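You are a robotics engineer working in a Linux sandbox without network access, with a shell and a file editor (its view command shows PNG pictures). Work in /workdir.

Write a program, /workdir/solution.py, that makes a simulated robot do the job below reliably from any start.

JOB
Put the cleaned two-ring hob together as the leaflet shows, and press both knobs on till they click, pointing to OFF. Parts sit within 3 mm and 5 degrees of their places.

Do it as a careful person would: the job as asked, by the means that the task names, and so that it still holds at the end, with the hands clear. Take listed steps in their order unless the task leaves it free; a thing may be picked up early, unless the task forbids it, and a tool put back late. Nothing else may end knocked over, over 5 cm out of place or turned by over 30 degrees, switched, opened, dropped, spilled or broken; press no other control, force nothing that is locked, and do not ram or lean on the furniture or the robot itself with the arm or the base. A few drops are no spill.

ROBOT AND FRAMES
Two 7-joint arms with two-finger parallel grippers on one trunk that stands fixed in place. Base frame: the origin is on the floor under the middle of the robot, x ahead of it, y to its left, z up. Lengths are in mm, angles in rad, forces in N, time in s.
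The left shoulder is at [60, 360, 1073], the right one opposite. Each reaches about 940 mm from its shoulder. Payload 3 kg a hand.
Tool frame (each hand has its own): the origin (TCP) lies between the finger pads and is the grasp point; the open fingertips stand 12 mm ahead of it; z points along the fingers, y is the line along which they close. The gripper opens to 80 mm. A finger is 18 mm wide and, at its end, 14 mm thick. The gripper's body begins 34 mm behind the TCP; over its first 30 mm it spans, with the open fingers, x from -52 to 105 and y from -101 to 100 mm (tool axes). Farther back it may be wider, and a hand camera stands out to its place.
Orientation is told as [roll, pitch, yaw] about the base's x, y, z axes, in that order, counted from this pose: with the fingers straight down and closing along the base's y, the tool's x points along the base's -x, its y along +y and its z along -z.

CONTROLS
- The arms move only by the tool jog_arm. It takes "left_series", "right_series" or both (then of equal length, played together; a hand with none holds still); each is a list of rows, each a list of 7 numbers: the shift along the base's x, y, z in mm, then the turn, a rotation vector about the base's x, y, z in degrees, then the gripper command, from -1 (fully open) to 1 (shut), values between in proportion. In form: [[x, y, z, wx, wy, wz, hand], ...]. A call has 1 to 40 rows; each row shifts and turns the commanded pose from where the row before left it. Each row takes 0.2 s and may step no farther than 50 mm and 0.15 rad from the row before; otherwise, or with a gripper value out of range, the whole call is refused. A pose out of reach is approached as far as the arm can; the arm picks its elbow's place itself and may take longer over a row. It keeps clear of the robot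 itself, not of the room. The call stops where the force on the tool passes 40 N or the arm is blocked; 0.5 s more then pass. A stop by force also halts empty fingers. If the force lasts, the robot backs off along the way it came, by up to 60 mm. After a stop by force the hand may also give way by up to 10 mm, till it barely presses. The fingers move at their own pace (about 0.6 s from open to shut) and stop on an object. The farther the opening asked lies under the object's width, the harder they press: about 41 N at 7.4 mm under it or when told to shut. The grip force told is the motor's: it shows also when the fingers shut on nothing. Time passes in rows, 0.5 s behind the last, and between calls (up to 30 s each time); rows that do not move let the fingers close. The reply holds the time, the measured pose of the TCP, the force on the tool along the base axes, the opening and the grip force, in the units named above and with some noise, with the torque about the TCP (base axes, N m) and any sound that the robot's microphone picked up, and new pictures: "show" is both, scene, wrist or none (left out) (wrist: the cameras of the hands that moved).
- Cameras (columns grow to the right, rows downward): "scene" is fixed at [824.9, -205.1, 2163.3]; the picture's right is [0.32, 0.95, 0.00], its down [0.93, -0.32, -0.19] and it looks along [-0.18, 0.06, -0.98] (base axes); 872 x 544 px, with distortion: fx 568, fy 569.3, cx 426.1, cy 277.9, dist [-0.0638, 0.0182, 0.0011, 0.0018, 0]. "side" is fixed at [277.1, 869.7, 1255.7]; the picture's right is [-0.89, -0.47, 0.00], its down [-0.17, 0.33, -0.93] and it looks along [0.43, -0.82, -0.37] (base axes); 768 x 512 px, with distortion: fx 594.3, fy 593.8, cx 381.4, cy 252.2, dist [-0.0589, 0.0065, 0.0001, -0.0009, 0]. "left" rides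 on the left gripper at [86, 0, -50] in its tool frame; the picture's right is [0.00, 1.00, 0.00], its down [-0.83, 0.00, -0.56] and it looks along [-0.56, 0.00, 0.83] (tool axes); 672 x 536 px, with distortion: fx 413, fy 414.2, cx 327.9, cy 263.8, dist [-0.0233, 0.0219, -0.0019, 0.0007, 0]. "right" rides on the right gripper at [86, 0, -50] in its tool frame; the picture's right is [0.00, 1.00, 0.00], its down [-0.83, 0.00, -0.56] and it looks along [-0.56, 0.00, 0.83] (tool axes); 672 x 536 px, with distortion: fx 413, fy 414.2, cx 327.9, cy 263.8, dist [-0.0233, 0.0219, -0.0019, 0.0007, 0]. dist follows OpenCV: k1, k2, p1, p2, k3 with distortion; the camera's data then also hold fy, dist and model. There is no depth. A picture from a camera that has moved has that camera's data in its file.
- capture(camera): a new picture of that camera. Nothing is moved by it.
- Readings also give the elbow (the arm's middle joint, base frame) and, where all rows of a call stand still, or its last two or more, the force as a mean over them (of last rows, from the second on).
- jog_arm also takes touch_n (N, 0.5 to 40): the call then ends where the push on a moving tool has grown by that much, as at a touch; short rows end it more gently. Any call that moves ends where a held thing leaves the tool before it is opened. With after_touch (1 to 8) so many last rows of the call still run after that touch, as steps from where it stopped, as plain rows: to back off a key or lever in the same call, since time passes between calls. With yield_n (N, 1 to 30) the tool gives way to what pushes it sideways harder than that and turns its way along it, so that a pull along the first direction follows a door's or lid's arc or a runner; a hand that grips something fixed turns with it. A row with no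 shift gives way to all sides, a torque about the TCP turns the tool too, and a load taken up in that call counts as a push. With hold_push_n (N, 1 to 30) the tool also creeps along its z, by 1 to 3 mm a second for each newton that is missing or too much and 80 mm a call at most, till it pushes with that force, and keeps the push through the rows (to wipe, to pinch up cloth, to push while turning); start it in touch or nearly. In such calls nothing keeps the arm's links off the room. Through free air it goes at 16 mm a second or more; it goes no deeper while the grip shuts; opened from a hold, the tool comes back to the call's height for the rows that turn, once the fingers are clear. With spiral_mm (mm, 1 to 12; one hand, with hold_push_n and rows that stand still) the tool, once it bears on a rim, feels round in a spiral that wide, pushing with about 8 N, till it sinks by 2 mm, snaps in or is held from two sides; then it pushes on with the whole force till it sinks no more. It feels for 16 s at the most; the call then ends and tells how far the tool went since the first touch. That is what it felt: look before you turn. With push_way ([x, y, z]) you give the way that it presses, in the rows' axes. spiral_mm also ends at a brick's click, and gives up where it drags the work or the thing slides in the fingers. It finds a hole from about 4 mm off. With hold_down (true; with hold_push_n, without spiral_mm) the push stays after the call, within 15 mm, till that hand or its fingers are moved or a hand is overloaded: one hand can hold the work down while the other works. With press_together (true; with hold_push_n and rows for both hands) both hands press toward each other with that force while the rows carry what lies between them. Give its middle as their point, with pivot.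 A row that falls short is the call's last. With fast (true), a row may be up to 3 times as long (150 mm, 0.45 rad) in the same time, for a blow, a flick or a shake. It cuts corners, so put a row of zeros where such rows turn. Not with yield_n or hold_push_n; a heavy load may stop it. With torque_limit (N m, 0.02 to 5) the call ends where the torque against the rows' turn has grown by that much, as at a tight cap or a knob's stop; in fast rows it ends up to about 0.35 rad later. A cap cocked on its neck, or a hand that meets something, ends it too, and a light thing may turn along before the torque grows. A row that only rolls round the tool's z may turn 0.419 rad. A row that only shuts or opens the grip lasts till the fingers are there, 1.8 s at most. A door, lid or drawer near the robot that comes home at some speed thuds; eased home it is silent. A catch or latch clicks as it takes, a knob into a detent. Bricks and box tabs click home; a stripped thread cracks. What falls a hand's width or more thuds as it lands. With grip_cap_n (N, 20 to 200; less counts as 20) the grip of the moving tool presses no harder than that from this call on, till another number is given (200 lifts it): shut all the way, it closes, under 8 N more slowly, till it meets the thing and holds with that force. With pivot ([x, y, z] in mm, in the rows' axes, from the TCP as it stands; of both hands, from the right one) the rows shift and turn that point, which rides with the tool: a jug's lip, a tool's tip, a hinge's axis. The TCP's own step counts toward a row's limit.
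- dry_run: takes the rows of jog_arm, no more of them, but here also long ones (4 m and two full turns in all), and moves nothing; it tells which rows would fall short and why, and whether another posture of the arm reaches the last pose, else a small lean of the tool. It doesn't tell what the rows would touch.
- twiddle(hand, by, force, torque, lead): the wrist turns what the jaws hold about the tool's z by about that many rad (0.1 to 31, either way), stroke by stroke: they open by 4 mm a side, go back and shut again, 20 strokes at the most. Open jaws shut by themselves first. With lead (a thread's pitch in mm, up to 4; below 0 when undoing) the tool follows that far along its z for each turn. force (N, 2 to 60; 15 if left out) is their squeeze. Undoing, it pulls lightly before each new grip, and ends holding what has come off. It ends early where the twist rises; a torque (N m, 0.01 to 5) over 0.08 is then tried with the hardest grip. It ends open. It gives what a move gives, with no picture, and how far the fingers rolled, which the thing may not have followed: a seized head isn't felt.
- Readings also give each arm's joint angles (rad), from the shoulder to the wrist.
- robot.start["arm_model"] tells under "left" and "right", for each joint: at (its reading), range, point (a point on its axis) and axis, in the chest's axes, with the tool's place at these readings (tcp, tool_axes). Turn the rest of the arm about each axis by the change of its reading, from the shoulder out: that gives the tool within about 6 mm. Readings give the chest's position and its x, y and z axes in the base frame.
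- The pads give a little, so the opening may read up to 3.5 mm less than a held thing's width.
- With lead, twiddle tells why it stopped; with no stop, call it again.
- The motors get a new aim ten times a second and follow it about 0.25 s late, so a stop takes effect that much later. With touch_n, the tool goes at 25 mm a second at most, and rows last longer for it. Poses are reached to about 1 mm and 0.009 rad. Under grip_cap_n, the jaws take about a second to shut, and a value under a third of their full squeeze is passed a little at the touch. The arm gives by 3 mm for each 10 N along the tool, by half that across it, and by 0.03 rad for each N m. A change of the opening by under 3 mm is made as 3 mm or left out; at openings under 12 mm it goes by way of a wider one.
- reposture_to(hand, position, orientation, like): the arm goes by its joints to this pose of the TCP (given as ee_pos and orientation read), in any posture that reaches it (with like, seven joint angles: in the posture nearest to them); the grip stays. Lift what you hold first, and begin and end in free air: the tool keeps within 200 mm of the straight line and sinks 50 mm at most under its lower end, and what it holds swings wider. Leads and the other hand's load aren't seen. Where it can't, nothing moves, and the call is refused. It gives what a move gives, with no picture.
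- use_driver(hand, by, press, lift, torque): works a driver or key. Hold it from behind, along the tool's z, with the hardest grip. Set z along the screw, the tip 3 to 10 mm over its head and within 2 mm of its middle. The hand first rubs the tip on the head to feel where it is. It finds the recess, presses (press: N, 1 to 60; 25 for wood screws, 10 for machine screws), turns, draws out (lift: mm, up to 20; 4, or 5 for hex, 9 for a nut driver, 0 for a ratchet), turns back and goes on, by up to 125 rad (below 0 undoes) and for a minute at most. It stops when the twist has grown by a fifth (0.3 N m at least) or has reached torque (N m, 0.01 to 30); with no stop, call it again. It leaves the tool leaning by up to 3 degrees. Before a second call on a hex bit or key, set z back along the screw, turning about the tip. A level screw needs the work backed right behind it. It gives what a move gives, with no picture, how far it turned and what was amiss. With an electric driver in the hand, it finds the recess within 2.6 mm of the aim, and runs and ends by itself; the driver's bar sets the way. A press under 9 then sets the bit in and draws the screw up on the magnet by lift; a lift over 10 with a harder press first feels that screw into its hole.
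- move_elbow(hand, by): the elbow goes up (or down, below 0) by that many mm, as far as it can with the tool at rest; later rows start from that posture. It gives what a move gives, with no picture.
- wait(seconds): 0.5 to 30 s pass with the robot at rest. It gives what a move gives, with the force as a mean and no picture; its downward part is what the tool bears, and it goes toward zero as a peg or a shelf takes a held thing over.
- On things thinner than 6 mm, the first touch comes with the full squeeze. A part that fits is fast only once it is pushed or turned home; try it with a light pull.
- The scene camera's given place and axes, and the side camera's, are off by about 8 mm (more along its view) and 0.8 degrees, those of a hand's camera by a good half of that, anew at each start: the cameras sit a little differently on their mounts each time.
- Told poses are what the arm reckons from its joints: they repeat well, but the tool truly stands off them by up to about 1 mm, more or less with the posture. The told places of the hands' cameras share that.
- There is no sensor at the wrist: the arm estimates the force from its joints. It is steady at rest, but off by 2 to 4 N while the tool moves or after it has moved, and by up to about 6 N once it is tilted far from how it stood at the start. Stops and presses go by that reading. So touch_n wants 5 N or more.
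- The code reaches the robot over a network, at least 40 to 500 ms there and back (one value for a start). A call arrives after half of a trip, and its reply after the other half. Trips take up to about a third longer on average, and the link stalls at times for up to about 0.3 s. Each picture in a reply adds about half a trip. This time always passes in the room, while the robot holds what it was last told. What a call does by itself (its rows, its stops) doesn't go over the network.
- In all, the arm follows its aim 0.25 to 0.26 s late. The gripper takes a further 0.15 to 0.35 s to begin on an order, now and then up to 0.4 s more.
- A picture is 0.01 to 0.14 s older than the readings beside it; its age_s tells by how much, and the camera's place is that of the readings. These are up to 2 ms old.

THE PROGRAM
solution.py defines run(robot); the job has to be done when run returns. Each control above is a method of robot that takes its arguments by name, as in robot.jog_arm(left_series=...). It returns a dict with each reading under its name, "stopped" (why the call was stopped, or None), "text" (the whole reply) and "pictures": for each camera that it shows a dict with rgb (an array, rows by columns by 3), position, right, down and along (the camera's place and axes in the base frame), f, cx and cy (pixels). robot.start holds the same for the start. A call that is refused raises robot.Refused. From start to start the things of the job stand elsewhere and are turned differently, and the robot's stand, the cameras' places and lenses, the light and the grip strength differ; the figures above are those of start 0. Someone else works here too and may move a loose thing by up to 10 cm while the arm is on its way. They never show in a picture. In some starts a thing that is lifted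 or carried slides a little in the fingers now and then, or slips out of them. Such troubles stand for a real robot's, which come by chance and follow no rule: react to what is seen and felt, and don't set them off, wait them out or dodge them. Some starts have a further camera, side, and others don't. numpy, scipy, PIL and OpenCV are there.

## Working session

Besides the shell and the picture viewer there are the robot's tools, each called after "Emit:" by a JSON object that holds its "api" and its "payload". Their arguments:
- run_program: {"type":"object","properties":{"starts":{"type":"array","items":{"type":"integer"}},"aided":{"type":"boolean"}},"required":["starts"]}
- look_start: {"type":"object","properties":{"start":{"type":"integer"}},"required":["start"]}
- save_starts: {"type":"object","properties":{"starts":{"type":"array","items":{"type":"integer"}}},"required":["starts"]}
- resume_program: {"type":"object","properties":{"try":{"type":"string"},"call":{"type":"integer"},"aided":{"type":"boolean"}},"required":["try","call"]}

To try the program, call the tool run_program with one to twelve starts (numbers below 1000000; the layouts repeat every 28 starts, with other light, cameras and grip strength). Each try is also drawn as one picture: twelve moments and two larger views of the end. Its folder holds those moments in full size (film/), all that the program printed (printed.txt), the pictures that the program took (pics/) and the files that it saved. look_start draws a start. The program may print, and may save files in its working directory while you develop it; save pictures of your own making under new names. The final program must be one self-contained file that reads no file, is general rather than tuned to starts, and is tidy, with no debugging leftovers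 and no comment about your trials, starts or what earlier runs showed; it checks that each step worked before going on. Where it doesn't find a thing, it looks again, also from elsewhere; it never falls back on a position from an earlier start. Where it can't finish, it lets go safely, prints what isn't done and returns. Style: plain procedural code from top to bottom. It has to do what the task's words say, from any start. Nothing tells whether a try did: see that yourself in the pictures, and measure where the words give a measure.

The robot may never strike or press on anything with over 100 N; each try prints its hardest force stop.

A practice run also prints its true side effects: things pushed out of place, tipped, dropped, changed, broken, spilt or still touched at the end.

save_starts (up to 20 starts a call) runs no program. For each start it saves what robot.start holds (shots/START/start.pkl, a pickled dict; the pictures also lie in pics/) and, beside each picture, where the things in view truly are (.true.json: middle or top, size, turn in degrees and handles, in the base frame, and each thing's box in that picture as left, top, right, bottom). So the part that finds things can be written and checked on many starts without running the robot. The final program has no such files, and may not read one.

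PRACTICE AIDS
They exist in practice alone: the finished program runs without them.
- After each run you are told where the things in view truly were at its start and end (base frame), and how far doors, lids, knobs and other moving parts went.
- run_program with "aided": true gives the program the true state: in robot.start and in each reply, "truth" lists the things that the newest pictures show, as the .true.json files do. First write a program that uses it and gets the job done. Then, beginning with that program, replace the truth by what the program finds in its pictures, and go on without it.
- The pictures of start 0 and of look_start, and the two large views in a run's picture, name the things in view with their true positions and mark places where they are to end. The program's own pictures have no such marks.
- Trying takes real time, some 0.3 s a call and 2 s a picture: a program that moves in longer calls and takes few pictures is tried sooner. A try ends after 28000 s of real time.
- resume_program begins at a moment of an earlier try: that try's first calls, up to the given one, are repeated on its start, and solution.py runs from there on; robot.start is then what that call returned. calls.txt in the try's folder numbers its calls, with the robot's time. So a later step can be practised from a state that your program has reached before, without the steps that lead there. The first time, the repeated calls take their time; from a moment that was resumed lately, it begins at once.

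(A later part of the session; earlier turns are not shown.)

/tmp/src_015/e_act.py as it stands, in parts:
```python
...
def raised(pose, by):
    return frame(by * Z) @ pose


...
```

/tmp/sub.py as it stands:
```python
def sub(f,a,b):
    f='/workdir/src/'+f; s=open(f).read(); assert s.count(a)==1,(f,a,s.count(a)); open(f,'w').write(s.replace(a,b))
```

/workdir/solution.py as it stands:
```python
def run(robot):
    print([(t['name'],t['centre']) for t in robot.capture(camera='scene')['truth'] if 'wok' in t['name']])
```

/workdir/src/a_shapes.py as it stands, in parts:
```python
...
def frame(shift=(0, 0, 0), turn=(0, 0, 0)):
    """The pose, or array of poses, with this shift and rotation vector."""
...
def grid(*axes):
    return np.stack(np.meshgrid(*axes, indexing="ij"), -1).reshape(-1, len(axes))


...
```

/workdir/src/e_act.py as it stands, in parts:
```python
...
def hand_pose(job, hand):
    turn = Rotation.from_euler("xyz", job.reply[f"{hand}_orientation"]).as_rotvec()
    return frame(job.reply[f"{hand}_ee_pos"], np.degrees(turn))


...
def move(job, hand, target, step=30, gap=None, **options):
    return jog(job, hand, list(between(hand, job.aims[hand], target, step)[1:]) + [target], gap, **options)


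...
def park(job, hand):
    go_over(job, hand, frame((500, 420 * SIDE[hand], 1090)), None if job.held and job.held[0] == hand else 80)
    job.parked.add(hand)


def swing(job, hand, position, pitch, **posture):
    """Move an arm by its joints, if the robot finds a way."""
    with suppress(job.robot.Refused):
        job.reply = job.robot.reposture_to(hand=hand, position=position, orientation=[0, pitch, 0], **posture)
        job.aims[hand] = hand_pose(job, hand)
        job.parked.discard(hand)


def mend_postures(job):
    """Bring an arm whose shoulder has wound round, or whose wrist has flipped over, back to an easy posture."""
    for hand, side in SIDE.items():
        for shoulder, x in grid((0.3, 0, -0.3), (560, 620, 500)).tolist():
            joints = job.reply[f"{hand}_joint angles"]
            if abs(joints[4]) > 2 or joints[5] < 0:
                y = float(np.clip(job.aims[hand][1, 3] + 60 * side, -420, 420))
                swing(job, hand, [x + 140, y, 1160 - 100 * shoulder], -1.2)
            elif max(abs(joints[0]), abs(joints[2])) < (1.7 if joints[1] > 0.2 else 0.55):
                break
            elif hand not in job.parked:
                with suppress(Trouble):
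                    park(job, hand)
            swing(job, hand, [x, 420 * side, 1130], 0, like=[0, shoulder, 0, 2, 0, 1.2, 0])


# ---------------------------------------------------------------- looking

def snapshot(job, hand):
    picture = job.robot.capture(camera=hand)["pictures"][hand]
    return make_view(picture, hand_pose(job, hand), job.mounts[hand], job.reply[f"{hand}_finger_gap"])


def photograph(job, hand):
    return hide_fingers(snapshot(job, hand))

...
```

```bash
cd /workdir && cat dev/resume_gen.py dev/mkd.sh /tmp/sub.py; ls runs/032*; cat runs/032*/printed.txt | tail -20; sed -n 300,325p runs/032*/calls.txt | cut -c1-200
```

```text
def _setup(job):
    job.hobs={'left':np.array([[0.99999954387681, 0.0009550372116319365, -1.2251397979761336e-05, 729.1077720565677], [-0.0009550373118747131, 0.9999995439183152, -8.178910969804186e-06, -80.10281003346584], [1.2243581227796312e-05, 8.190607781406518e-06, 0.9999999998915045, 898.0904667901592], [0.0, 0.0, 0.0, 1.0]]),'right':np.array([[0.9999999303268077, -0.0003731907801750263, -8.6614361627134e-06, 728.8776576841433], [0.0003731906829883765, 0.9999999303014154, -1.121952068806979e-05, -80.11907647690052], [8.66562258070233e-06, 1.1216287539092751e-05, 0.9999999998995505, 897.9947862039845], [0.0, 0.0, 0.0, 1.0]])}; job.mounts={'left':np.array([[-0.008170601859944435, 0.8321781992492531, 0.5544480913119973, -87.81022335346856], [0.999933877197216, 0.011286364268219936, -0.002204362707890734, 4.406893652845939], [-0.008092125715111217, 0.5543934186801605, -0.832215389683185, 50.20605516320619], [0.0, 0.0, 0.0, 1.0]]),'right':np.array([[-0.0030665925506404004, 0.8289733583451016, 0.559279685992771, -86.29753651462812], [0.9999780507715026, 0.005826860507498071, -0.0031536759270604673, 1.5454591027973161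], [-0.00587315803934465, 0.5592577391960439, -0.828973031626467, 52.27234066901276], [0.0, 0.0, 0.0, 1.0]])}; job.poses={'large drip pan':np.array([[0.4974465859574762, 0.8674774117521432, -0.0054620709491001364, 730.4364713522187], [-0.8674832402041979, 0.49746244011584684, 0.001987118218367314, 49.02905911799003], [0.004440955311340238, 0.0037497698315297795, 0.9999831084284038, 898.6830873086354], [0.0, 0.0, 0.0, 1.0]]),'small drip pan':np.array([[0.9999713574975055, 0.0037894177422783592, -0.006551679003975824, 729.6766713002584], [-0.0037935394451703484, 0.9999926142847632, -0.0006167936473806775, -214.7548728731661], [0.0065492933263496655, 0.0006416300336003894, 0.9999783472994934, 898.1523976219397], [0.0, 0.0, 0.0, 1.0]]),'small burner head':np.array([[0.9999721568877759, -0.00035759564377633014, -0.007453695362953071, 729.531273816487], [0.0003880822110415862, 0.9999915643609566, 0.004089082919589621, -214.93217507363866], [0.007452170248030361, -0.004091861713371885, 0.9999638602601156, 904.0152938524524], [0.0, 0.0, 0.0, 1.0]]),'large flame ring':np.array([[0.8650196382857301, -0.5016977840042101, -0.006352865911527035, 729.6352216514616], [0.5017177763441406, 0.8650291200731376, 0.001973404617511207, 49.502397627403234], [0.004505361285841815, -0.0048943795069747624, 0.999977873139664, 922.0852813487201], [0.0, 0.0, 0.0, 1.0]]),'small flame ring':np.array([[0.9999823643299987, -0.003883172193985539, -0.0044935512346094535, 729.6188768920622], [0.0038914680133468583, 0.9999907374321498, 0.0018388927665831441, -215.09558192042402], [0.004486368875527751, -0.0018563468473730194, 0.9999882131658826, 921.6315731838721], [0.0, 0.0, 0.0, 1.0]]),'large burner cap':np.array([[0.9999925334570645, -0.00014665349023434434, -0.003861544105113526, 729.9578486249374], [0.00015003874417726898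, 0.9999996047205197, 0.000876383008763931, 49.314195444230585], [0.003861414054097362, -0.0008769558464406825, 0.9999921601842416, 934.8524999376689], [0.0, 0.0, 0.0, 1.0]]),'small burner cap':np.array([[0.9999978635161745, 0.0020032107248201146, -0.0005100096853019017, 729.4417752103843], [-0.0020028836623516, 0.9999977887907628, 0.0006409919035429883, -213.83041457934652], [0.0005112925994194761, -0.000639969044007829, 0.9999996645096941, 935.0972062732325], [0.0, 0.0, 0.0, 1.0]]),'large pan support':np.array([[0.999993443345041, 0.0011850777625833202, -0.0034218208055114135, 729.6162497374303], [-0.0011820642446004413, 0.99999891190108, 0.0008825648858573064, 49.406038737036965], [0.003422862990252162, -0.0008785142871582453, 0.9999937560913054, 897.998857477789], [0.0, 0.0, 0.0, 1.0]]),'small pan support':np.array([[-0.005890615364420549, -0.9999816070469724, -0.0014443747374213378, 728.1303186162081], [0.9999715077100259, -0.005883724976398838, -0.004729222826197072, -214.58601343123365], [0.004720637538105931, -0.0014721916165192507, 0.999987774041802, 897.4636622075269], [0.0, 0.0, 0.0, 1.0]]),'wok ring':np.array([[0.9999998270916952, 9.938545448611733e-05, 0.0005796025469659682, 729.2112060506056], [-9.869951080630442e-05, 0.9999992949335955, -0.0011833810536521767, 50.121828280490256], [-0.0005797197491715268, 0.0011833236425479333, 0.9999991318347085, 964.087624679684], [0.0, 0.0, 0.0, 1.0]]),'left knob':np.array([[-0.25272570738724937, -0.9664314547084373, 0.046259703584744044, 934.1740761207317], [0.9675249438319131, -0.25268134863857117, 0.0069006603485913505, 520.9345215304287], [0.0050199490702756994, 0.04650139138054731, 0.9989056115124216, 820.930434872744], [0.0, 0.0, 0.0, 1.0]]),'right knob':np.array([[-0.6958965888923647, -0.7171967629867553, -0.03683396162906019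, 711.5292715990781], [0.7180911138308528, -0.6955419787035262, -0.023801430594580775, -745.5341416430717], [-0.008549257578079027, -0.04301347489454185, 0.999037912780271, 820.7728483639896], [0.0, 0.0, 0.0, 1.0]]),'large burner head':np.array([[0.9999155693145213, 0.009788043025036915, -0.008546838956984843, 728.915800073484], [-0.009760760149247335, 0.9999471521993019, 0.0032280597600526737, 49.60506796504099], [0.008577983663161818, -0.003144363567661079, 0.9999582647160973, 903.7528828657912], [0.0, 0.0, 0.0, 1.0]])}; job.seated=['large drip pan', 'small drip pan', 'large burner head', 'small burner head', 'large flame ring', 'small flame ring', 'large burner cap', 'small burner cap', 'large pan support', 'small pan support', 'wok ring']
    job.gaps={'left':0,'right':80}
    job.parked={'right'}
    DEV['job']=job
    P=frame((606,10,925),111*Z); job.poses['left knob']=P
    job.held=('left','left knob',STEPS['left knob']['grips'][2],inv(P)@job.aims['left']); job.picked_at=frame((926,521,841),-33*Y)
locate_hob=_setup
calibrate_hand=lambda job,hand:None
survey=lambda job:None
_install=install
def install(job,name):
    if name not in job.seated: _install(job,name)
#!/bin/sh
cd /workdir; cat src/[a-e]_*.py dev/hook.py "$@" > solution.py
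def sub(f,a,b):
    f='/workdir/src/'+f; s=open(f).read(); assert s.count(a)==1,(f,a,s.count(a)); open(f,'w').write(s.replace(a,b))
calls.txt
film
film.png
pics
printed.txt
solution.py
[('wok ring', [725.0, 133.0, 984.0])]
300 615.8 s jog_arm
301 618.1 s jog_arm
302 618.2 s capture
303 619.8 s jog_arm
304 622.6 s jog_arm
305 624.1 s jog_arm
306 625.5 s jog_arm
307 625.6 s capture
308 635.1 s jog_arm
309 635.2 s capture
310 635.3 s capture
311 637.3 s reposture_to
312 637.3 s capture
```

```bash
cd /workdir && cat dev/hook.py; cat dev/t_cover.py; cat dev/h.py
```

```text
# ================= dev hook
import pickle, time
np.set_printoptions(precision=1, suppress=True, linewidth=220)
DEV = {'n': 0, 'job': None, 'pic': None, 'truth': None, 'calls': 0}
def log(*a):
    with open('log.txt', 'a') as f: print(*a, file=f)
def ptxt(p):
    return '(%.1f,%.1f,%.1f y%.1f t%.1f)' % (*p[:3, 3], yaw_of(p), tilt_of(p))
def truth_txt(name, pose):
    T = [t for t in DEV['truth'] or [] if t['name'] == name or ('knob' in name and 'knob' in t['name'])]
    if not T: return ''
    c = (pose @ frame((-5 if 'head' in name else 0, 0, SHAPES[name]['middle'][2, 3])))[:3, 3]
    t = min(T, key=lambda t: norm(t['centre'] - c))
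    return ' ERR %s dyaw %.0f ttilt %s' % (c - t['centre'], wrap(yaw_of(pose) - t['yaw'] - 90, SHAPES[name]['period']) if SHAPES[name]['period'] else 0, t['tilt'])
def save_overlay(view, items, text):
    p = view['pic']
    lens = np.array([[p["f"], 0, p["cx"]], [0, p["fy"], p["cy"]], [0, 0, 1]])
    im = cv2.undistort(p['rgb'], lens, np.array(p['dist']))[:, :, ::-1]; im = (255 * (im / 255.) ** .7).astype(np.uint8)
    for sh, pose in items:
        for u in project(view, place_points(view['eye'] @ pose, in_sight(sh,view['eye']@pose)[0][:, :3])):
            if abs(u).max() < 2000: cv2.circle(im, (int(u[0] * 8), int(u[1] * 8)), 7, (0, 0, 255), -1, cv2.LINE_AA, 3)
    cv2.putText(im, text, (3, 530), 0, .6, (0, 255, 255), 2)
    cv2.imwrite('o%03d.jpg' % view['n'], im)
class Proxy:
    def __init__(self, robot):
        self.r = robot; self.start = robot.start; self.Refused = robot.Refused
    def capture(self, **k):
        d = self.r.capture(**k); DEV['calls'] += 1
        DEV['pic'] = d['pictures'][k['camera']]; DEV['truth'] = d.get('truth'); DEV['hand'] = k['camera']
        return d
    def jog_arm(self, **k):
        d = self.r.jog_arm(**k); DEV['calls'] += 1
        h = 'left' if 'left_series' in k else 'right'
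        with open('joints.txt', 'a') as f: _print(DEV['calls'], int(h == 'left'), *d[h + '_ee_pos'], *d[h + '_orientation'], *d[h + '_joint angles'], *d[h + '_elbow'], file=f)
        opts = {a: b for a, b in k.items() if 'series' not in a}
        extra = [l for l in d['text'].splitlines() if l.startswith('heard')]
        if d['stopped'] or opts or extra:
            log('      #%d' % DEV['calls'], h[0], opts, np.array(d[h + '_ee_pos']), 'F', d[h + '_wrist_force'], 'gap', d[h + '_finger_gap'], (d['stopped'] or '')[:110], extra)
        return d
    def __getattr__(self, name):
        f = getattr(self.r, name)
        def g(**k):
            DEV['calls'] += 1; d = f(**k); log('      #%d' % DEV['calls'], name, k, d['stopped']); return d
        return g
def wrap_fn(name):
    def deco(f):
        orig = globals()[name]
        globals()[name] = lambda *a, **k: f(orig, *a, **k)
    return deco
@wrap_fn('snapshot')
def _(orig, job, hand):
    v = orig(job, hand); DEV['n'] += 1; DEV['job'] = job
    v['pic'] = DEV['pic']; v['n'] = DEV['n']; DEV['view'] = v
    p = dict(DEV['pic']); p['rgb'] = cv2.imencode('.png', p['rgb'])[1]
    p.update(tool=v['tool'], gap=v['gap'], mount=job.mounts[hand], hand=hand, truth=DEV['truth'], hobs=dict(job.hobs), poses=dict(job.poses),
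             held=job.held and (job.held[0], job.held[1], job.held[3]), seated=list(job.seated), call=DEV['calls'])
    pickle.dump(p, open('v%03d.pkl' % v['n'], 'wb'))
    return v
@wrap_fn('calibrate_hand')
def _(orig, job, hand):
    n0 = DEV['n']; m0 = job.mounts[hand]
    orig(job, hand)
    d = inv(m0) @ job.mounts[hand]
    log('calibrated', hand, 'hob', ptxt(job.hobs[hand]), 'mount change', d[:3, 3], turn_of(d), 'pics', n0 + 1, DEV['n'])
@wrap_fn('survey')
def _(orig, job):
    n0 = DEV['n']; t0 = time.process_time()
    try: orig(job)
    finally:
        log('  survey pics', n0 + 1, DEV['n'], 'cpu %.0f' % (time.process_time() - t0))
        for n in job.poses: log('     ', n, ptxt(job.poses[n]))
@wrap_fn('find_again')
def _(orig, job, name):
    n0 = DEV['n']; t0 = time.process_time(); log('  find_again', name, name in job.poses and ptxt(job.poses[name]))
    try: orig(job, name)
    finally: log('  found', name in job.poses and ptxt(job.poses[name]), 'pics', n0 + 1, DEV['n'], 'cpu %.0f' % (time.process_time() - t0))
@wrap_fn('hand_over')
def _(orig, job):
    log('  HAND OVER', job.held[0], 'call', DEV['calls'])
    return orig(job)
@wrap_fn('move_aside')
def _(orig, job, name):
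    log('PRINT : ASIDE', name)
    return orig(job, name)
@wrap_fn('plan_put')
def _(orig, job, to_seat):
    r = orig(job, to_seat)
    if not r[1]: log('   put plan: set down', ptxt(r[0]), 'hand', ptxt(r[0] @ job.held[3]))
    return r
def name_of(shape): return [n for n in SHAPES if SHAPES[n] is shape][0]
@wrap_fn('fit_lying')
def _(orig, view, shape, guess, *a, **k):
    s, p = orig(view, shape, guess, *a, **k)
    log('   look v%d q%.2f' % (view['n'], s), ptxt(p), 'moved', (p - guess)[:3, 3], truth_txt(name_of(shape), p))
    save_overlay(view, [(shape, p)], 'v%d look %s %.2f' % (view['n'], name_of(shape), s))
    return s, p
@wrap_fn('measure_hold')
def _(orig, job, *a, **k):
    hand, name, grips, hold = job.held
    try: return orig(job, *a, **k)
    finally:
        v = DEV['view']; p = job.poses[name]; s = quality(v, SHAPES[name], p); d = inv(v['tool'] @ inv(hold)) @ p
        log('   hold v%d q%.2f gap %.1f' % (v['n'], s, v['gap']), ptxt(p), 'change', d[:3, 3], turn_of(d), truth_txt(name, p))
        save_overlay(v, [(SHAPES[name], p)], 'v%d hold %s %.2f' % (v['n'], name, s))
@wrap_fn('plan_pick')
def _(orig, job, name, *a, **k):
    r = orig(job, name, *a, **k)
    log('   pick plan', r and (r[0], ptxt(r[1]), r[2]['width'], r[2]['use'], 'reach %.0f' % stretch(r[0], r[1])))
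    return r
@wrap_fn('lower_into')
def _(orig, job, hand, target, *a, **k):
    r = orig(job, hand, target, *a, **k)
    log('   lowered to', ptxt(target), 'miss', (hand_pose(job, hand) - target)[:3, 3], 'reach %.0f' % stretch(hand, target))
    return r
@wrap_fn('check_seat')
def _(orig, job, name, *a, **k):
    r = orig(job, name, *a, **k)
    log('   seat', r, ptxt(inv(job.hobs[DEV['hand']] @ STEPS[name]['seat']) @ job.poses[name]))
    return r
@wrap_fn('install')
def _(orig, job, name, *a, **k):
    log('==', name, 'call', DEV['calls'], 't', job.reply['time'], 'cpu %.0f' % time.process_time())
    pickle.dump({k_: v for k_, v in vars(job).items() if k_ not in ('robot', 'reply')}, open('job%04d.pkl' % DEV['calls'], 'wb'))
    return orig(job, name, *a, **k)
@wrap_fn('jog')
def _(orig, job, hand, poses, *a, **k):
    r = orig(job, hand, poses, *a, **k)
    if not r and not k.get('touch_n') and not k.get('hold_push_n'):
        log('      SHORT #%d' % DEV['calls'], hand, 'goal', ptxt(poses[-1]), 'now', ptxt(hand_pose(job, hand)), 'q', job.reply[hand + '_joint angles'], 'elbow', job.reply[hand + '_elbow'],
            'reach %.0f' % max(stretch(hand, p) for p in poses), [l for l in job.reply['text'].splitlines() if not l.startswith(('left_', 'right_', 'time', 'chest', 'truth'))][:4])
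    return r
_print = print
def print(*a, **k):
    if 'file' not in k: log('PRINT', *a)
    _print(*a, **k)
@wrap_fn('run')
def _(orig, robot):
    orig(Proxy(robot))
    T = robot.capture(camera='scene').get('truth')
    if T:
        hy = round((DEV['job'].hobs['right'][1, 3] + 80) / 50) * 50 - 80; bad = []
        for name in STEPS:
            c = (frame((729, hy, 898)) @ STEPS[name]['seat'] @ frame((-5 * ('head' in name), 0, SHAPES[name]['middle'][2, 3])))[:3, 3]
            ts = [t for t in T if t['name'] == name or ('knob' in name and 'knob' in t['name'])]
            if not ts: bad.append(name + ' unseen'); continue
            t = min(ts, key=lambda t: norm(t['centre'] - c)); e = t['centre'] - c; P = SHAPES[name]['period']
            dy = wrap(t['yaw'] + 90, P) if P else 0
            if norm(e) > 2.3 or t['tilt'] > 1.5 or abs(dy) > 3: bad.append('%s %s yaw %.0f tilt %s' % (name, e, dy, t['tilt']))
        log('VERDICT', bad or 'ok')
    log('end call', DEV['calls'], 'cpu %.0f' % time.process_time())
exec(open('/workdir/dev/h.py').read())
import re
for run in sys.argv[1:]:
    L=open(f'/workdir/runs/{run}/log.txt').read(); out=[]
    for top,names in (('wok ring',['large drip pan','large burner cap','large pan support']),('small pan support',['small drip pan','small burner cap'])):
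        seg=L.split('== '+top)[1].split('\n== ')[0]
        n=int(re.findall(r'look v(\d+)',seg)[-1]); p,v=lv(run,n)
        job=SimpleNamespace(hobs=p['hobs'],poses=dict(p['poses']))
        for name in names:
            s,pose=fit_lying(v,SHAPES[name],job.poses[name]); job.poses[name]=pose
            off=inv(job.hobs[p['hand']]@STEPS[name]['seat'])@pose
            out.append('%s%s %.2f %s d%.1f z%.1f t%.1f'%(name[0],name.split()[-1][:3],s,'ok' if sits_right(job,p['hand'],name) else 'BAD',norm(off[:2,3]),off[2,3],tilt_of(off)))
    print(run[4:],' | '.join(out),flush=True)
import sys,pickle,glob,time,os
src=''.join(open(f).read() for f in sorted(glob.glob('/workdir/src/[a-y]_*.py')))
exec(compile(src,'src','exec'))
DOWN0=np.diag([-1.,1,-1,1])
def ld(f):
    p=pickle.load(open(f,'rb'))
    if p['rgb'].ndim<3: p['rgb']=cv2.imdecode(p['rgb'],1)
    if 'reading' in p:
        h=p['hand']; r=p['reading']; T=np.eye(4); T[:3,:3]=Rotation.from_euler('xyz',r[h+'_orientation']).as_matrix(); T[:3,3]=r[h+'_ee_pos']; p['tool']=T; p['gap']=r[h+'_finger_gap']
    elif 'tool' not in p:
        T=np.eye(4); T[:3,:3]=p['tcp'][1]@DOWN0[:3,:3]; T[:3,3]=p['tcp'][0]; p['tool']=T
    C=np.eye(4); u,s,vt=np.linalg.svd(np.array([p['right'],p['down'],p['along']]).T); C[:3,:3]=u@vt; C[:3,3]=p['position']; p['told']=C
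    return p
M0=DOWN0@frame([86.2,0,-51.1],[-26.82,-26.82,87.1])
def draw(p,view,items,crop=None,size=450,text=''):
    lens=np.array([[p["f"],0,p["cx"]],[0,p["fy"],p["cy"]],[0,0,1]])
    im=cv2.undistort(p['rgb'],lens,np.array(p['dist']))[:,:,::-1]; im=(255*(im/255.)**.7).astype(np.uint8)
    im[view['clear']==0]=im[view['clear']==0]*.6+[60,0,0]
    uv=[project(view,place_points(view['eye']@pose,in_sight(sh,view['eye']@pose)[0][:,:3])) for sh,pose in items]
    uv=np.vstack(uv+[np.zeros((0,2))]); uv=uv[(uv[:,0]>0)&(uv[:,0]<672)&(uv[:,1]>0)&(uv[:,1]<536)]
    if crop and len(uv): lo=uv.min(0);hi=uv.max(0);c=(lo+hi)/2;h=(hi-lo).max()/2+12; H=size
    else: c=np.array([336,268.]);h=336; H=int(size*536/672)
    s=size/2/h; M=np.array([[s,0,size/2-c[0]*s],[0,s,H/2-c[1]*s]])
    im=cv2.warpAffine(im,M,(size,H),flags=cv2.INTER_CUBIC)
    for u in uv@M[:,:2].T+M[:,2]: cv2.circle(im,(int(u[0]*8),int(u[1]*8)),8 if crop else 4,(0,0,255),-1,cv2.LINE_AA,3)
    cv2.putText(im,text,(3,12),0,.45,(0,255,255),1); return im
def sheet(ims,cols,f='/tmp/a.png'):
    ims=list(ims); H=max(i.shape[0] for i in ims); ims=[np.pad(i,((0,H-i.shape[0]),(0,0),(0,0))) for i in ims]
    while len(ims)%cols: ims.append(ims[0]*0)
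    cv2.imwrite(f,np.vstack([np.hstack(ims[i:i+cols]) for i in range(0,len(ims),cols)]))
np.set_printoptions(precision=2,suppress=True,linewidth=200)
if os.path.exists('/workdir/dev/gv.pkl'): MOUNT={k:M0@frame(4*v[:3],.3*v[3:6]) for k,v in pickle.load(open('/workdir/dev/gv.pkl','rb')).items()}
def true_pose(t):
    n=t['name']; c=np.array(t['centre'],float); yaw=t['yaw']+90; T=frame([c[0],c[1],t['foot_top_z'][0]],Z*yaw)
    return T@frame([5,0,0]) if 'head' in n else T
def key(t): return 'left knob' if 'knob' in t['name'] else t['name']
def lv(run,n):
    p=pickle.load(open(glob.glob(f'/workdir/runs/{run}*/v{n:03d}.pkl')[0] if '*' in run or not os.path.isdir('/workdir/runs/'+run) else f'/workdir/runs/{run}/v{n:03d}.pkl','rb'))
    p['rgb']=cv2.imdecode(p['rgb'],1)
    return p,hide_fingers(make_view(p,p['tool'],p['mount'],p['gap']))
def tpose(p,name):
    T=[t for t in p['truth'] if t['name']==name or ('knob' in name and 'knob' in t['name'])]
    if not T: return None
    t=min(T,key=lambda t:norm(t['centre']-p['tool'][:3,3]))
    return frame(t['centre'],Z*(t['yaw']+90))@frame([5 if 'head' in name else 0,0,-SHAPES[name]['middle'][2,3]])
```

```bash
cd /workdir && cat > /tmp/e1.py <<'EOF'
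exec(open('/tmp/sub.py').read())
s=open('/workdir/src/e_act.py').read()
a=s.index('def swing(job'); b=s.index('# ---------------------------------------------------------------- looking')
new='''def mend_postures(job):
    """Bring an arm whose shoulder has wound round, or whose wrist has flipped over, back to an easy posture.

    A move by the joints swings wide, so it is made only well above everything.
    """
    for hand, side in SIDE.items():
        for shoulder, x in grid((0.3, 0, -0.3), (560, 620, 500)).tolist():
            joints = job.reply[f"{hand}_joint angles"]
            if abs(joints[4]) > 2 or joints[5] < 0:
                move(job, hand, raised(job.aims[hand], np.clip(1080 - job.aims[hand][2, 3], 0, 100)))
                move(job, hand, frame((x + 80, np.clip(job.aims[hand][1, 3], -420, 420), 1220), -69 * Y))
            elif max(abs(joints[0]), abs(joints[2])) < (1.7 if joints[1] > 0.2 else 0.55):
                break
            elif hand not in job.parked:
                with suppress(Trouble):
                    park(job, hand)
            job.parked.discard(hand)
            if job.aims[hand][2, 3] > 1070:
                with suppress(job.robot.Refused):
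                    job.reply = job.robot.reposture_to(hand=hand, position=[x, 420 * side, 1160], orientation=[0, 0, 0],
                                                       like=[0, shoulder, 0, 2, 0, 1.2, 0])
                    job.aims[hand] = hand_pose(job, hand)


'''
open('/workdir/src/e_act.py','w').write(s[:a]+new+s[b:])
EOF
python3 /tmp/e1.py; grep -n "swing(" src/*.py; sh dev/mkd.sh dev/resume_gen.py; sed -n 300,315p runs/024_start1016/calls.txt; ls runs/031*; grep -n "reposture\|SHORT\|PRINT" runs/031*/log.txt | cut -c1-330 | head -20
```

```text
300 615.8 s jog_arm
301 618.1 s jog_arm
302 618.2 s capture
303 619.8 s jog_arm
304 622.6 s jog_arm
305 624.1 s jog_arm
306 625.5 s jog_arm
307 625.6 s capture
308 635.1 s jog_arm
309 635.9 s jog_arm
310 636.6 s jog_arm
311 637.8 s jog_arm
312 637.9 s capture
313 639.4 s jog_arm
314 640.2 s jog_arm
315 641.4 s jog_arm
calls.txt
film
film.png
job0002.pkl
job0033.pkl
joints.txt
log.txt
o001.jpg
o002.jpg
o003.jpg
o004.jpg
o005.jpg
o006.jpg
o007.jpg
o008.jpg
o009.jpg
o010.jpg
o011.jpg
pics
printed.txt
solution.py
v001.pkl
v002.pkl
v003.pkl
v004.pkl
v005.pkl
v006.pkl
v007.pkl
v008.pkl
v009.pkl
v010.pkl
v011.pkl
2:      #3 reposture_to {'hand': 'left', 'position': [700.0, 69.5, 1130.0], 'orientation': [0, -1.2, 0]} None
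3:      #4 reposture_to {'hand': 'left', 'position': [560.0, 420, 1130], 'orientation': [0, 0, 0], 'like': [0, 0.3, 0, 2, 0, 1.2, 0]} None
21:      SHORT #30 right goal (600.0,-40.0,951.3 y-0.2 t1.6) now (600.7,-40.6,939.3 y-0.2 t1.5) q [0.435, 0.379, 0.11, 1.918, -0.075, 0.826, 0.588] elbow [231.0, -270.9, 1336.0] reach 541 ["right joints allow a turn about the tool's z of: [1.571, -4.712]"]
34:      SHORT #47 right goal (599.5,-119.8,951.6 y0.2 t1.5) now (599.7,-119.1,940.9 y0.2 t1.4) q [0.367, 0.279, 0.061, 2.059, -0.052, 0.789, 0.457] elbow [213.9, -295.9, 1353.8] reach 506 ["right joints allow a turn about the tool's z of: [1.745, -4.712]"]
37:PRINT The hob is put together.
```

Emit:
{"api": "resume_program", "payload": {"try": "runs/024_start1016", "call": 308, "aided": true}}

```text
start 1016: the program ran to its end; ended at 889 s after 224 calls; force stops 0; side effects: none; picture: runs/033_start1016/film.png
truly, at the start (base frame, mm): large drip pan middle [852.0, 302.0, 832.0], turned -91.0 degrees; large burner head middle [574.0, -613.0, 836.0], turned 95.0 degrees; large flame ring middle [694.0, 454.0, 832.0], turned -91.0 degrees; large burner cap middle [843.0, 501.0, 830.0], turned 76.0 degrees; large pan support middle [655.0, 299.0, 861.0], turned -91.0 degrees; small drip pan middle [814.0, -446.0, 832.0], turned 90.0 degrees; small burner head middle [600.0, 447.0, 836.0], turned -51.0 degrees; small flame ring middle [894.0, -599.0, 832.0], turned 170.0 degrees; small burner cap middle [598.0, -698.0, 830.0], turned 2.0 degrees; small pan support middle [644.0, -450.0, 856.0], turned -90.0 degrees; wok ring middle [851.0, -725.0, 834.0], turned 85.0 degrees; two-ring hob knob middle [929.0, 521.0, 837.0], turned 17.0 degrees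; two-ring hob knob middle [711.0, -746.0, 834.0], turned 47.0 degrees; two-ring hob middle [701.0, -90.0, 875.0], turned -90.0 degrees; leaflet middle [898.0, -80.0, 1090.0], turned -90.0 degrees; drying mat middle [752.0, 368.0, 821.0], turned -91.0 degrees
truly, at the end (base frame, mm): large drip pan middle [730.0, 49.0, 907.0], turned -152.0 degrees; large burner cap middle [729.0, 50.0, 942.0], turned 76.0 degrees; large pan support middle [729.0, 50.0, 936.0], turned -90.0 degrees; small drip pan middle [729.0, -215.0, 907.0], turned 90.0 degrees; small burner head middle [725.0, -215.0, 917.0], turned -90.0 degrees; small flame ring middle [730.0, -216.0, 931.0], turned 170.0 degrees; small burner cap middle [730.0, -215.0, 942.0], turned 2.0 degrees; small pan support middle [730.0, -216.0, 931.0], turned -90.0 degrees; wok ring middle [730.0, 50.0, 976.0], turned 100.0 degrees; two-ring hob knob middle [601.0, -40.0, 915.0], turned -90.0 degrees; two-ring hob knob middle [601.0, -120.0, 915.0], turned -90.0 degrees; drying mat middle [752.0, 368.0, 821.0], turned -91.0 degrees; drying mat middle [750.0, -535.0, 821.0], turned -90.0 degrees
truly, parts that move: top left dish cupboard drawer slides from 0 (shut) to 308 (open) mm: 0 at the start, 0 to 0 on the way, 0 at the end; top right dish cupboard drawer slides from 0 (shut) to 308 (open) mm: 0 at the start, 0 to 0 on the way, 0 at the end; left dish cupboard door turns from 0 (shut) to 108 (open) degrees: 0 at the start, 0 to 0 on the way, 0 at the end; right dish cupboard door turns from 0 (shut) to 108 (open) degrees: 0 at the start, 0 to 0 on the way, 0 at the end
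left knob: the left hand did not get where it was to go (out of reach)
left knob: the left hand did not get where it was to go (out of reach)
left knob: the left hand did not get where it was to go (out of reach)
left knob: the left hand did not get where it was to go (out of reach)
left knob: the left hand did not get where it was to go (out of reach)
The hob is put together.
```

```bash
cd /workdir && cut -c1-300 runs/033_start1016/log.txt | head -70
```

```text
== left knob call 2 t 635.1 cpu 0
      SHORT #3 left goal (603.0,9.5,1042.4 y-1.8 t34.3) now (602.2,9.9,942.4 y-1.8 t34.2) q [0.993, 0.679, -0.365, 1.477, 2.855, -0.574, -2.21] elbow [226.1, 160.0, 1271.0] reach 482 ['left hand out of reach, approached as far as the arm can: row 1 (row 1: joint 5, 6 at its end (1 is at the shoulder
   hold v1 q0.62 gap 34.4 (592.9,10.5,1205.0 y112.1 t29.4) change [ 0.3  0.5 -2.5] [ 5.1 -0.8 -0.5]  ERR [-0.1  0.8 -1.5] dyaw -10 ttilt 35
   put plan: set down (593.9,-260.2,899.7 y120.0 t5.4) hand (591.9,-261.5,919.6 y7.4 t34.0)
      SHORT #31 left goal (591.9,-261.5,933.6 y7.4 t34.0) now (612.3,-90.4,947.5 y2.8 t55.9) q [1.381, 1.044, -0.735, 1.225, 2.684, -0.576, -1.646] elbow [172.1, 72.0, 1178.9] reach 678 ['left hand out of reach, approached as far as the arm can: row 17 (row 17: joint 6 at its end (1 is at the should
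PRINT left knob: the left hand did not get where it was to go (out of reach)
      SHORT #33 left goal (611.9,-90.2,1072.4 y2.8 t56.0) now (611.1,-88.4,980.2 y2.4 t56.1) q [1.421, 1.007, -0.833, 1.236, 2.833, -0.572, -1.796] elbow [164.0, 75.9, 1195.0] reach 526 ['left hand out of reach, approached as far as the arm can: row 1 (row 1: joint 5, 6 at its end (1 is at the shoul
      SHORT #34 left goal (640.0,-88.4,1220.0 y0.0 t69.0) now (616.8,-87.2,1032.6 y1.8 t59.3) q [1.457, 0.965, -0.915, 1.23, 2.866, -0.579, -1.861] elbow [158.2, 81.1, 1212.1] reach 555 ['left hand out of reach, approached as far as the arm can: row 3 (row 3: joint 5, 6 at its end (1 is at the shoul
      SHORT #35 left goal (616.8,-87.2,1080.0 y1.8 t59.3) now (616.6,-85.7,1044.2 y1.3 t59.3) q [1.456, 0.935, -0.906, 1.237, 2.85, -0.581, -1.874] elbow [156.9, 84.8, 1220.1] reach 521 ['left hand out of reach, approached as far as the arm can: row 1 (row 1: joint 5, 6 at its end (1 is at the shoul
      SHORT #36 left goal (700.0,-85.7,1220.0 y0.0 t69.0) now (628.1,-83.5,1068.0 y1.0 t61.2) q [1.435, 0.915, -0.906, 1.211, 2.817, -0.581, -1.88] elbow [162.0, 90.0, 1224.9] reach 594 ['left hand out of reach, approached as far as the arm can: row 2 (row 2: joint 5, 6 at its end (1 is at the shoul
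      SHORT #38 left goal (580.0,-83.2,1220.0 y0.0 t69.0) now (621.2,-81.8,1096.3 y0.6 t62.7) q [1.489, 0.881, -0.974, 1.243, 2.847, -0.572, -1.916] elbow [150.1, 92.9, 1238.0] reach 517 ['left hand out of reach, approached as far as the arm can: row 1 (row 1: joint 5, 6 at its end (1 is at the shou
      SHORT #41 left goal (640.0,-81.9,1220.0 y0.0 t69.0) now (624.2,-79.0,1120.7 y-0.2 t64.6) q [1.496, 0.85, -0.981, 1.244, 2.806, -0.567, -1.92] elbow [149.1, 97.9, 1247.0] reach 550 ['left hand out of reach, approached as far as the arm can: row 2 (row 2: joint 5, 6 at its end (1 is at the shoul
      SHORT #44 left goal (700.0,-79.1,1220.0 y0.0 t69.0) now (633.6,-78.1,1132.9 y-0.4 t65.5) q [1.459, 0.85, -0.963, 1.197, 2.794, -0.581, -1.93] elbow [157.1, 101.0, 1245.7] reach 590 ['left hand out of reach, approached as far as the arm can: row 1 (row 1: joint 5, 6 at its end (1 is at the shou
      SHORT #47 left goal (580.0,-78.1,1220.0 y0.0 t69.0) now (618.9,-76.4,1153.7 y-1.0 t66.4) q [1.545, 0.829, -1.063, 1.25, 2.857, -0.569, -1.984] elbow [139.1, 101.9, 1256.9] reach 518 ['left hand out of reach, approached as far as the arm can: row 2 (row 2: joint 5, 6 at its end (1 is at the sho
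      SHORT #50 left goal (640.0,-76.4,1220.0 y0.0 t69.0) now (622.2,-75.3,1163.6 y-1.1 t67.4) q [1.538, 0.826, -1.065, 1.234, 2.841, -0.572, -1.981] elbow [141.1, 103.1, 1258.0] reach 547 ['left hand out of reach, approached as far as the arm can: row 1 (row 1: joint 5, 6 at its end (1 is at the sh
      SHORT #53 left goal (700.0,-75.2,1220.0 y0.0 t69.0) now (631.5,-73.3,1170.2 y-1.1 t67.9) q [1.499, 0.826, -1.044, 1.196, 2.834, -0.578, -1.993] elbow [150.1, 105.0, 1257.0] reach 588 ['left hand out of reach, approached as far as the arm can: row 1 (row 1: joint 5, 6 at its end (1 is at the sh
      SHORT #56 left goal (580.0,-73.2,1220.0 y0.0 t69.0) now (613.7,-71.2,1185.0 y-1.3 t68.8) q [1.583, 0.792, -1.093, 1.265, 2.796, -0.574, -1.963] elbow [130.1, 107.9, 1267.9] reach 516 ['left hand out of reach, approached as far as the arm can: row 2 (row 2: joint 5, 6 at its end (1 is at the sh
   hold v2 q0.64 gap 33.0 (630.6,-71.5,1171.4 y112.8 t38.7) change [-1.8 -3.5 -0.5] [-9.7  0.9  1.5]  ERR [-1.4 -0.5 -0.4] dyaw -20 ttilt 37
   put plan: set down (594.0,-290.2,898.0 y60.0 t0.0) hand (591.4,-286.2,919.2 y-53.1 t30.2)
      SHORT #59 left goal (591.4,-286.2,933.2 y-53.1 t30.2) now (619.6,-89.5,948.3 y-6.0 t46.6) q [1.206, 0.932, -0.565, 1.178, 2.845, -0.572, -2.063] elbow [207.1, 100.3, 1206.0] reach 709 ['left hand out of reach, approached as far as the arm can: row 15 (row 15: joint 5, 6 at its end (1 is at the
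PRINT left knob: the left hand did not get where it was to go (out of reach)
      SHORT #60 left goal (619.6,-89.5,973.3 y-6.0 t46.6) now (619.1,-87.8,964.2 y-5.9 t46.9) q [1.203, 0.895, -0.557, 1.192, 2.833, -0.579, -2.07] elbow [205.0, 105.0, 1215.8] reach 526 ['left hand out of reach, approached as far as the arm can: row 3 (row 3: joint 5, 6 at its end (1 is at the shou
      SHORT #61 left goal (619.1,-87.8,1064.2 y-5.9 t46.9) now (618.2,-85.6,979.9 y-6.0 t47.4) q [1.208, 0.855, -0.553, 1.22, 2.813, -0.572, -2.072] elbow [202.0, 109.0, 1227.1] reach 530 ['left hand out of reach, approached as far as the arm can: row 1 (row 1: joint 5, 6 at its end (1 is at the sho
      SHORT #62 left goal (640.0,-85.6,1220.0 y0.0 t69.0) now (621.3,-84.7,1023.8 y-5.4 t51.8) q [1.295, 0.838, -0.686, 1.225, 2.845, -0.576, -2.075] elbow [186.0, 106.8, 1236.9] reach 553 ['left hand out of reach, approached as far as the arm can: row 2 (row 2: joint 5, 6 at its end (1 is at the sh
      SHORT #63 left goal (621.3,-84.7,1080.0 y-5.4 t51.8) now (621.2,-83.0,1033.2 y-5.6 t52.0) q [1.292, 0.813, -0.679, 1.236, 2.834, -0.576, -2.082] elbow [185.0, 111.0, 1243.9] reach 524 ['left hand out of reach, approached as far as the arm can: row 1 (row 1: joint 5, 6 at its end (1 is at the s
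      SHORT #64 left goal (700.0,-83.0,1220.0 y0.0 t69.0) now (627.5,-82.2,1050.2 y-5.1 t54.1) q [1.299, 0.81, -0.698, 1.22, 2.808, -0.576, -2.058] elbow [183.8, 112.1, 1245.1] reach 593 ['left hand out of reach, approached as far as the arm can: row 1 (row 1: joint 5, 6 at its end (1 is at the shou
      SHORT #65 left goal (627.5,-82.2,1080.0 y-5.1 t54.1) now (627.7,-80.7,1059.1 y-5.6 t54.1) q [1.29, 0.789, -0.686, 1.22, 2.8, -0.581, -2.073] elbow [185.0, 115.9, 1249.9] reach 523 ['left hand out of reach, approached as far as the arm can: row 1 (row 1: joint 5, 6 at its end (1 is at the shoul
      SHORT #66 left goal (580.0,-80.7,1220.0 y0.0 t69.0) now (613.6,-78.5,1103.2 y-3.9 t58.8) q [1.449, 0.77, -0.874, 1.281, 2.831, -0.571, -2.042] elbow [154.0, 111.9, 1263.1] reach 515 ['left hand out of reach, approached as far as the arm can: row 2 (row 2: joint 5, 6 at its end (1 is at the sho
      SHORT #69 left goal (640.0,-78.6,1220.0 y0.0 t69.0) now (617.5,-77.8,1121.4 y-4.2 t60.9) q [1.457, 0.764, -0.894, 1.269, 2.798, -0.572, -2.025] elbow [152.9, 113.0, 1265.2] reach 548 ['left hand out of reach, approached as far as the arm can: row 1 (row 1: joint 5, 6 at its end (1 is at the sh
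      SHORT #72 left goal (700.0,-77.7,1220.0 y0.0 t69.0) now (627.4,-76.2,1133.6 y-3.5 t62.4) q [1.433, 0.773, -0.892, 1.229, 2.786, -0.578, -2.016] elbow [158.9, 113.1, 1263.0] reach 589 ['left hand out of reach, approached as far as the arm can: row 1 (row 1: joint 5, 6 at its end (1 is at the sh
      SHORT #75 left goal (580.0,-76.0,1220.0 y0.0 t69.0) now (615.0,-74.3,1153.7 y-2.9 t64.4) q [1.532, 0.778, -1.021, 1.269, 2.85, -0.571, -2.035] elbow [140.0, 109.9, 1268.1] reach 514 ['left hand out of reach, approached as far as the arm can: row 2 (row 2: joint 5, 6 at its end (1 is at the sho
      SHORT #78 left goal (640.0,-74.3,1220.0 y0.0 t69.0) now (619.3,-73.3,1163.3 y-3.0 t65.4) q [1.522, 0.777, -1.019, 1.25, 2.836, -0.572, -2.035] elbow [142.8, 111.1, 1268.1] reach 545 ['left hand out of reach, approached as far as the arm can: row 1 (row 1: joint 5, 6 at its end (1 is at the sho
      SHORT #81 left goal (700.0,-73.2,1220.0 y0.0 t69.0) now (628.5,-71.2,1169.8 y-3.0 t66.4) q [1.496, 0.782, -1.011, 1.222, 2.826, -0.571, -2.039] elbow [149.0, 112.1, 1266.0] reach 587 ['left hand out of reach, approached as far as the arm can: row 1 (row 1: joint 5, 6 at its end (1 is at the sh
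      SHORT #84 left goal (580.0,-71.1,1220.0 y0.0 t69.0) now (611.8,-69.7,1184.5 y-2.1 t67.6) q [1.578, 0.763, -1.07, 1.278, 2.791, -0.574, -1.988] elbow [131.1, 113.0, 1274.0] reach 513 ['left hand out of reach, approached as far as the arm can: row 2 (row 2: joint 5, 6 at its end (1 is at the sho
   hold v3 q0.61 gap 33.0 (628.5,-70.2,1170.4 y112.1 t37.6) change [ 0.   0.  -0.2] [-0.   0.1  0.1]  ERR [-1.3 -0.1 -0.2] dyaw -20 ttilt 36
   put plan: set down (593.9,-200.2,898.0 y150.0 t0.0) hand (590.0,-202.8,919.3 y36.8 t30.1)
      SHORT #87 left goal (590.0,-202.8,933.3 y36.8 t30.1) now (626.8,-100.5,947.7 y7.3 t57.5) q [1.37, 1.117, -0.806, 1.126, 2.806, -0.569, -1.639] elbow [180.0, 68.8, 1159.9] reach 674 ['left hand out of reach, approached as far as the arm can: row 14 (row 14: joint 5, 6 at its end (1 is at the sh
PRINT left knob: the left hand did not get where it was to go (out of reach)
      SHORT #89 left goal (626.8,-100.2,1072.4 y7.0 t57.6) now (626.8,-99.4,971.6 y6.6 t57.6) q [1.365, 1.061, -0.789, 1.141, 2.78, -0.579, -1.665] elbow [179.0, 74.0, 1175.8] reach 538 ['left hand out of reach, approached as far as the arm can: row 1 (row 1: joint 5, 6 at its end (1 is at the shoul
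      SHORT #90 left goal (640.0,-99.4,1220.0 y0.0 t69.0) now (628.5,-96.9,1016.9 y5.4 t60.1) q [1.408, 1.019, -0.878, 1.155, 2.84, -0.581, -1.754] elbow [171.0, 77.1, 1193.0] reach 562 ['left hand out of reach, approached as far as the arm can: row 2 (row 2: joint 5, 6 at its end (1 is at the shoul
      SHORT #91 left goal (628.5,-96.9,1080.0 y5.4 t60.1) now (627.3,-95.1,1037.1 y5.0 t60.3) q [1.414, 0.969, -0.871, 1.178, 2.815, -0.578, -1.768] elbow [167.8, 82.9, 1208.0] reach 534 ['left hand out of reach, approached as far as the arm can: row 2 (row 2: joint 5, 6 at its end (1 is at the shou
      SHORT #92 left goal (700.0,-95.1,1220.0 y0.0 t69.0) now (634.1,-93.7,1054.0 y4.5 t61.3) q [1.395, 0.951, -0.86, 1.159, 2.793, -0.581, -1.782] elbow [171.8, 86.9, 1213.0] reach 600 ['left hand out of reach, approached as far as the arm can: row 1 (row 1: joint 5, 6 at its end (1 is at the shoul
      SHORT #93 left goal (634.1,-93.7,1080.0 y4.5 t61.3) now (633.7,-91.9,1069.9 y3.9 t61.8) q [1.4, 0.918, -0.857, 1.171, 2.772, -0.583, -1.792] elbow [170.1, 90.9, 1222.0] reach 532 ['left hand out of reach, approached as far as the arm can: row 1 (row 1: joint 5, 6 at its end (1 is at the should
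      SHORT #94 left goal (580.0,-91.9,1220.0 y0.0 t69.0) now (620.6,-90.0,1102.7 y2.5 t63.7) q [1.487, 0.88, -0.956, 1.225, 2.808, -0.572, -1.845] elbow [150.0, 93.1, 1238.1] reach 524 ['left hand out of reach, approached as far as the arm can: row 2 (row 2: joint 5, 6 at its end (1 is at the shoul
      SHORT #97 left goal (640.0,-90.0,1220.0 y0.0 t69.0) now (623.0,-88.2,1120.9 y1.8 t65.0) q [1.487, 0.86, -0.958, 1.218, 2.78, -0.576, -1.85] elbow [150.0, 96.0, 1242.9] reach 556 ['left hand out of reach, approached as far as the arm can: row 1 (row 1: joint 5, 6 at its end (1 is at the shoulde
      SHORT #100 left goal (700.0,-88.1,1220.0 y0.0 t69.0) now (628.4,-87.0,1127.2 y1.7 t65.5) q [1.482, 0.88, -1.004, 1.189, 2.861, -0.576, -1.916] elbow [153.0, 95.2, 1240.1] reach 596 ['left hand out of reach, approached as far as the arm can: row 1 (row 1: joint 5, 6 at its end (1 is at the shou
      SHORT #103 left goal (580.0,-86.9,1220.0 y0.0 t69.0) now (616.4,-85.0,1149.3 y0.8 t66.9) q [1.543, 0.841, -1.04, 1.237, 2.815, -0.572, -1.902] elbow [138.1, 99.0, 1252.1] reach 520 ['left hand out of reach, approached as far as the arm can: row 2 (row 2: joint 5, 6 at its end (1 is at the shou
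      SHORT #106 left goal (640.0,-84.9,1220.0 y0.0 t69.0) now (619.2,-82.9,1160.0 y-0.1 t67.4) q [1.531, 0.824, -1.03, 1.225, 2.798, -0.578, -1.922] elbow [140.9, 102.0, 1256.0] reach 552 ['left hand out of reach, approached as far as the arm can: row 1 (row 1: joint 5, 6 at its end (1 is at the sh
      SHORT #109 left goal (700.0,-82.9,1220.0 y0.0 t69.0) now (626.2,-82.4,1164.4 y-0.2 t67.9) q [1.504, 0.827, -1.016, 1.197, 2.793, -0.579, -1.927] elbow [147.1, 102.9, 1255.0] reach 593 ['left hand out of reach, approached as far as the arm can: row 1 (row 1: joint 5, 6 at its end (1 is at the s
      SHORT #112 left goal (580.0,-82.2,1220.0 y0.0 t69.0) now (618.4,-80.2,1172.9 y-0.1 t68.3) q [1.555, 0.831, -1.091, 1.225, 2.861, -0.572, -1.972] elbow [137.0, 102.0, 1258.1] reach 518 ['left hand out of reach, approached as far as the arm can: row 1 (row 1: joint 5, 6 at its end (1 is at the s
   hold v4 q0.67 gap 33.0 (635.2,-80.8,1158.9 y113.5 t38.0) change [ 0.1  0.1 -0.1] [ 0.2 -0.   0.1]  ERR [-1.6  0.5 -0.8] dyaw -20 ttilt 37
   put plan: set down (593.9,-260.2,898.0 y60.0 t0.0) hand (591.4,-256.4,919.4 y-53.3 t30.3)
      SHORT #115 left goal (591.4,-256.4,933.4 y-53.3 t30.3) now (623.6,-94.8,947.2 y-4.6 t48.1) q [1.192, 0.946, -0.525, 1.161, 2.747, -0.572, -1.957] elbow [209.1, 97.9, 1199.8] reach 700 ['left hand out of reach, approached as far as the arm can: row 15 (row 15: joint 6 at its end (1 is at the sh
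PRINT left knob: the left hand did not get where it was to go (out of reach)
      SHORT #117 left goal (623.2,-94.5,1072.0 y-4.7 t48.2) now (622.3,-93.6,971.5 y-5.0 t48.4) q [1.225, 0.913, -0.599, 1.171, 2.862, -0.572, -2.063] elbow [203.0, 102.0, 1212.8] reach 537 ['left hand out of reach, approached as far as the arm can: row 1 (row 1: joint 5, 6 at its end (1 is at the s
      SHORT #118 left goal (640.0,-93.6,1220.0 y0.0 t69.0) now (625.0,-90.9,1016.1 y-4.2 t52.7) q [1.279, 0.867, -0.658, 1.196, 2.793, -0.579, -1.998] elbow [190.0, 103.1, 1227.9] reach 558 ['left hand out of reach, approached as far as the arm can: row 2 (row 2: joint 5, 6 at its end (1 is at the s
      SHORT #119 left goal (625.0,-90.9,1080.0 y-4.2 t52.7) now (624.9,-90.0,1026.7 y-4.7 t53.2) q [1.283, 0.846, -0.658, 1.206, 2.777, -0.578, -2.004] elbow [187.9, 106.1, 1234.0] reach 530 ['left hand out of reach, approached as far as the arm can: row 1 (row 1: joint 5, 6 at its end (1 is at the 
      SHORT #120 left goal (700.0,-90.0,1220.0 y0.0 t69.0) now (631.0,-89.3,1043.9 y-4.7 t54.7) q [1.307, 0.855, -0.733, 1.182, 2.861, -0.574, -2.066] elbow [186.0, 105.0, 1233.9] reach 597 ['left hand out of reach, approached as far as the arm can: row 1 (row 1: joint 5, 6 at its end (1 is at the s
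      SHORT #121 left goal (631.0,-89.3,1080.0 y-4.7 t54.7) now (630.1,-87.3,1053.4 y-4.4 t55.3) q [1.319, 0.834, -0.744, 1.201, 2.848, -0.567, -2.058] elbow [181.9, 107.9, 1239.9] reach 529 ['left hand out of reach, approached as far as the arm can: row 1 (row 1: joint 5, 6 at its end (1 is at the 
      SHORT #122 left goal (580.0,-87.3,1220.0 y0.0 t69.0) now (618.0,-86.2,1089.5 y-3.7 t58.6) q [1.408, 0.792, -0.813, 1.251, 2.78, -0.572, -1.986] elbow [162.0, 108.9, 1254.9] reach 519 ['left hand out of reach, approached as far as the arm can: row 2 (row 2: joint 5, 6 at its end (1 is at the sh
      SHORT #125 left goal (640.0,-86.1,1220.0 y0.0 t69.0) now (621.0,-84.5,1106.3 y-3.7 t60.2) q [1.436, 0.805, -0.892, 1.234, 2.852, -0.571, -2.042] elbow [158.9, 107.1, 1255.0] reach 553 ['left hand out of reach, approached as far as the arm can: row 1 (row 1: joint 5, 6 at its end (1 is at the s
      SHORT #128 left goal (700.0,-84.4,1220.0 y0.0 t69.0) now (626.2,-82.7,1114.0 y-3.6 t61.2) q [1.433, 0.803, -0.899, 1.227, 2.841, -0.564, -2.033] elbow [159.9, 108.0, 1255.2] reach 594 ['left hand out of reach, approached as far as the arm can: row 1 (row 1: joint 5, 6 at its end (1 is at the s
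      SHORT #131 left goal (580.0,-82.7,1220.0 y0.0 t69.0) now (613.8,-81.2,1138.8 y-3.0 t63.6) q [1.506, 0.784, -0.958, 1.262, 2.793, -0.576, -1.981] elbow [144.0, 107.9, 1263.1] reach 515 ['left hand out of reach, approached as far as the arm can: row 2 (row 2: joint 5, 6 at its end (1 is at the s
      SHORT #134 left goal (640.0,-81.1,1220.0 y0.0 t69.0) now (616.7,-80.0,1147.2 y-3.0 t64.4) q [1.503, 0.78, -0.96, 1.253, 2.779, -0.578, -1.977] elbow [145.0, 109.0, 1264.0] reach 550 ['left hand out of reach, approached as far as the arm can: row 1 (row 1: joint 5, 6 at its end (1 is at the sho
      SHORT #137 left goal (700.0,-80.0,1220.0 y0.0 t69.0) now (623.3,-79.2,1152.5 y-2.7 t64.9) q [1.499, 0.805, -1.012, 1.222, 2.873, -0.571, -2.046] elbow [148.2, 107.9, 1261.2] reach 591 ['left hand out of reach, approached as far as the arm can: row 1 (row 1: joint 5, 6 at its end (1 is at the s
      SHORT #140 left goal (580.0,-79.1,1220.0 y0.0 t69.0) now (613.8,-77.2,1166.0 y-2.3 t66.3) q [1.557, 0.792, -1.056, 1.258, 2.841, -0.571, -2.011] elbow [136.0, 107.0, 1265.9] reach 514 ['left hand out of reach, approached as far as the arm can: row 1 (row 1: joint 5, 6 at its end (1 is at the s
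   hold v5 q0.62 gap 32.8 (630.2,-77.7,1151.3 y111.9 t36.0) change [ 0.   0.  -0.1] [0.1 0.1 0.1]  ERR [-1.3  0.4 -0.1] dyaw -19 ttilt 35
   put plan: set down (620.7,309.8,821.5 y0.0 t0.0) hand (622.7,314.0,843.0 y-113.4 t30.4)
      SHORT #144 left goal (622.7,314.0,857.0 y-113.4 t30.4) now (613.8,-31.8,946.6 y-15.3 t37.5) q [1.011, 0.747, -0.358, 1.354, 2.848, -0.569, -2.393] elbow [228.8, 145.0, 1251.9] reach 539 ["left joints allow a turn about the tool's z of: [1.396, -4.363]"]
PRINT left knob: the left hand did not get where it was to go (out of reach)
```

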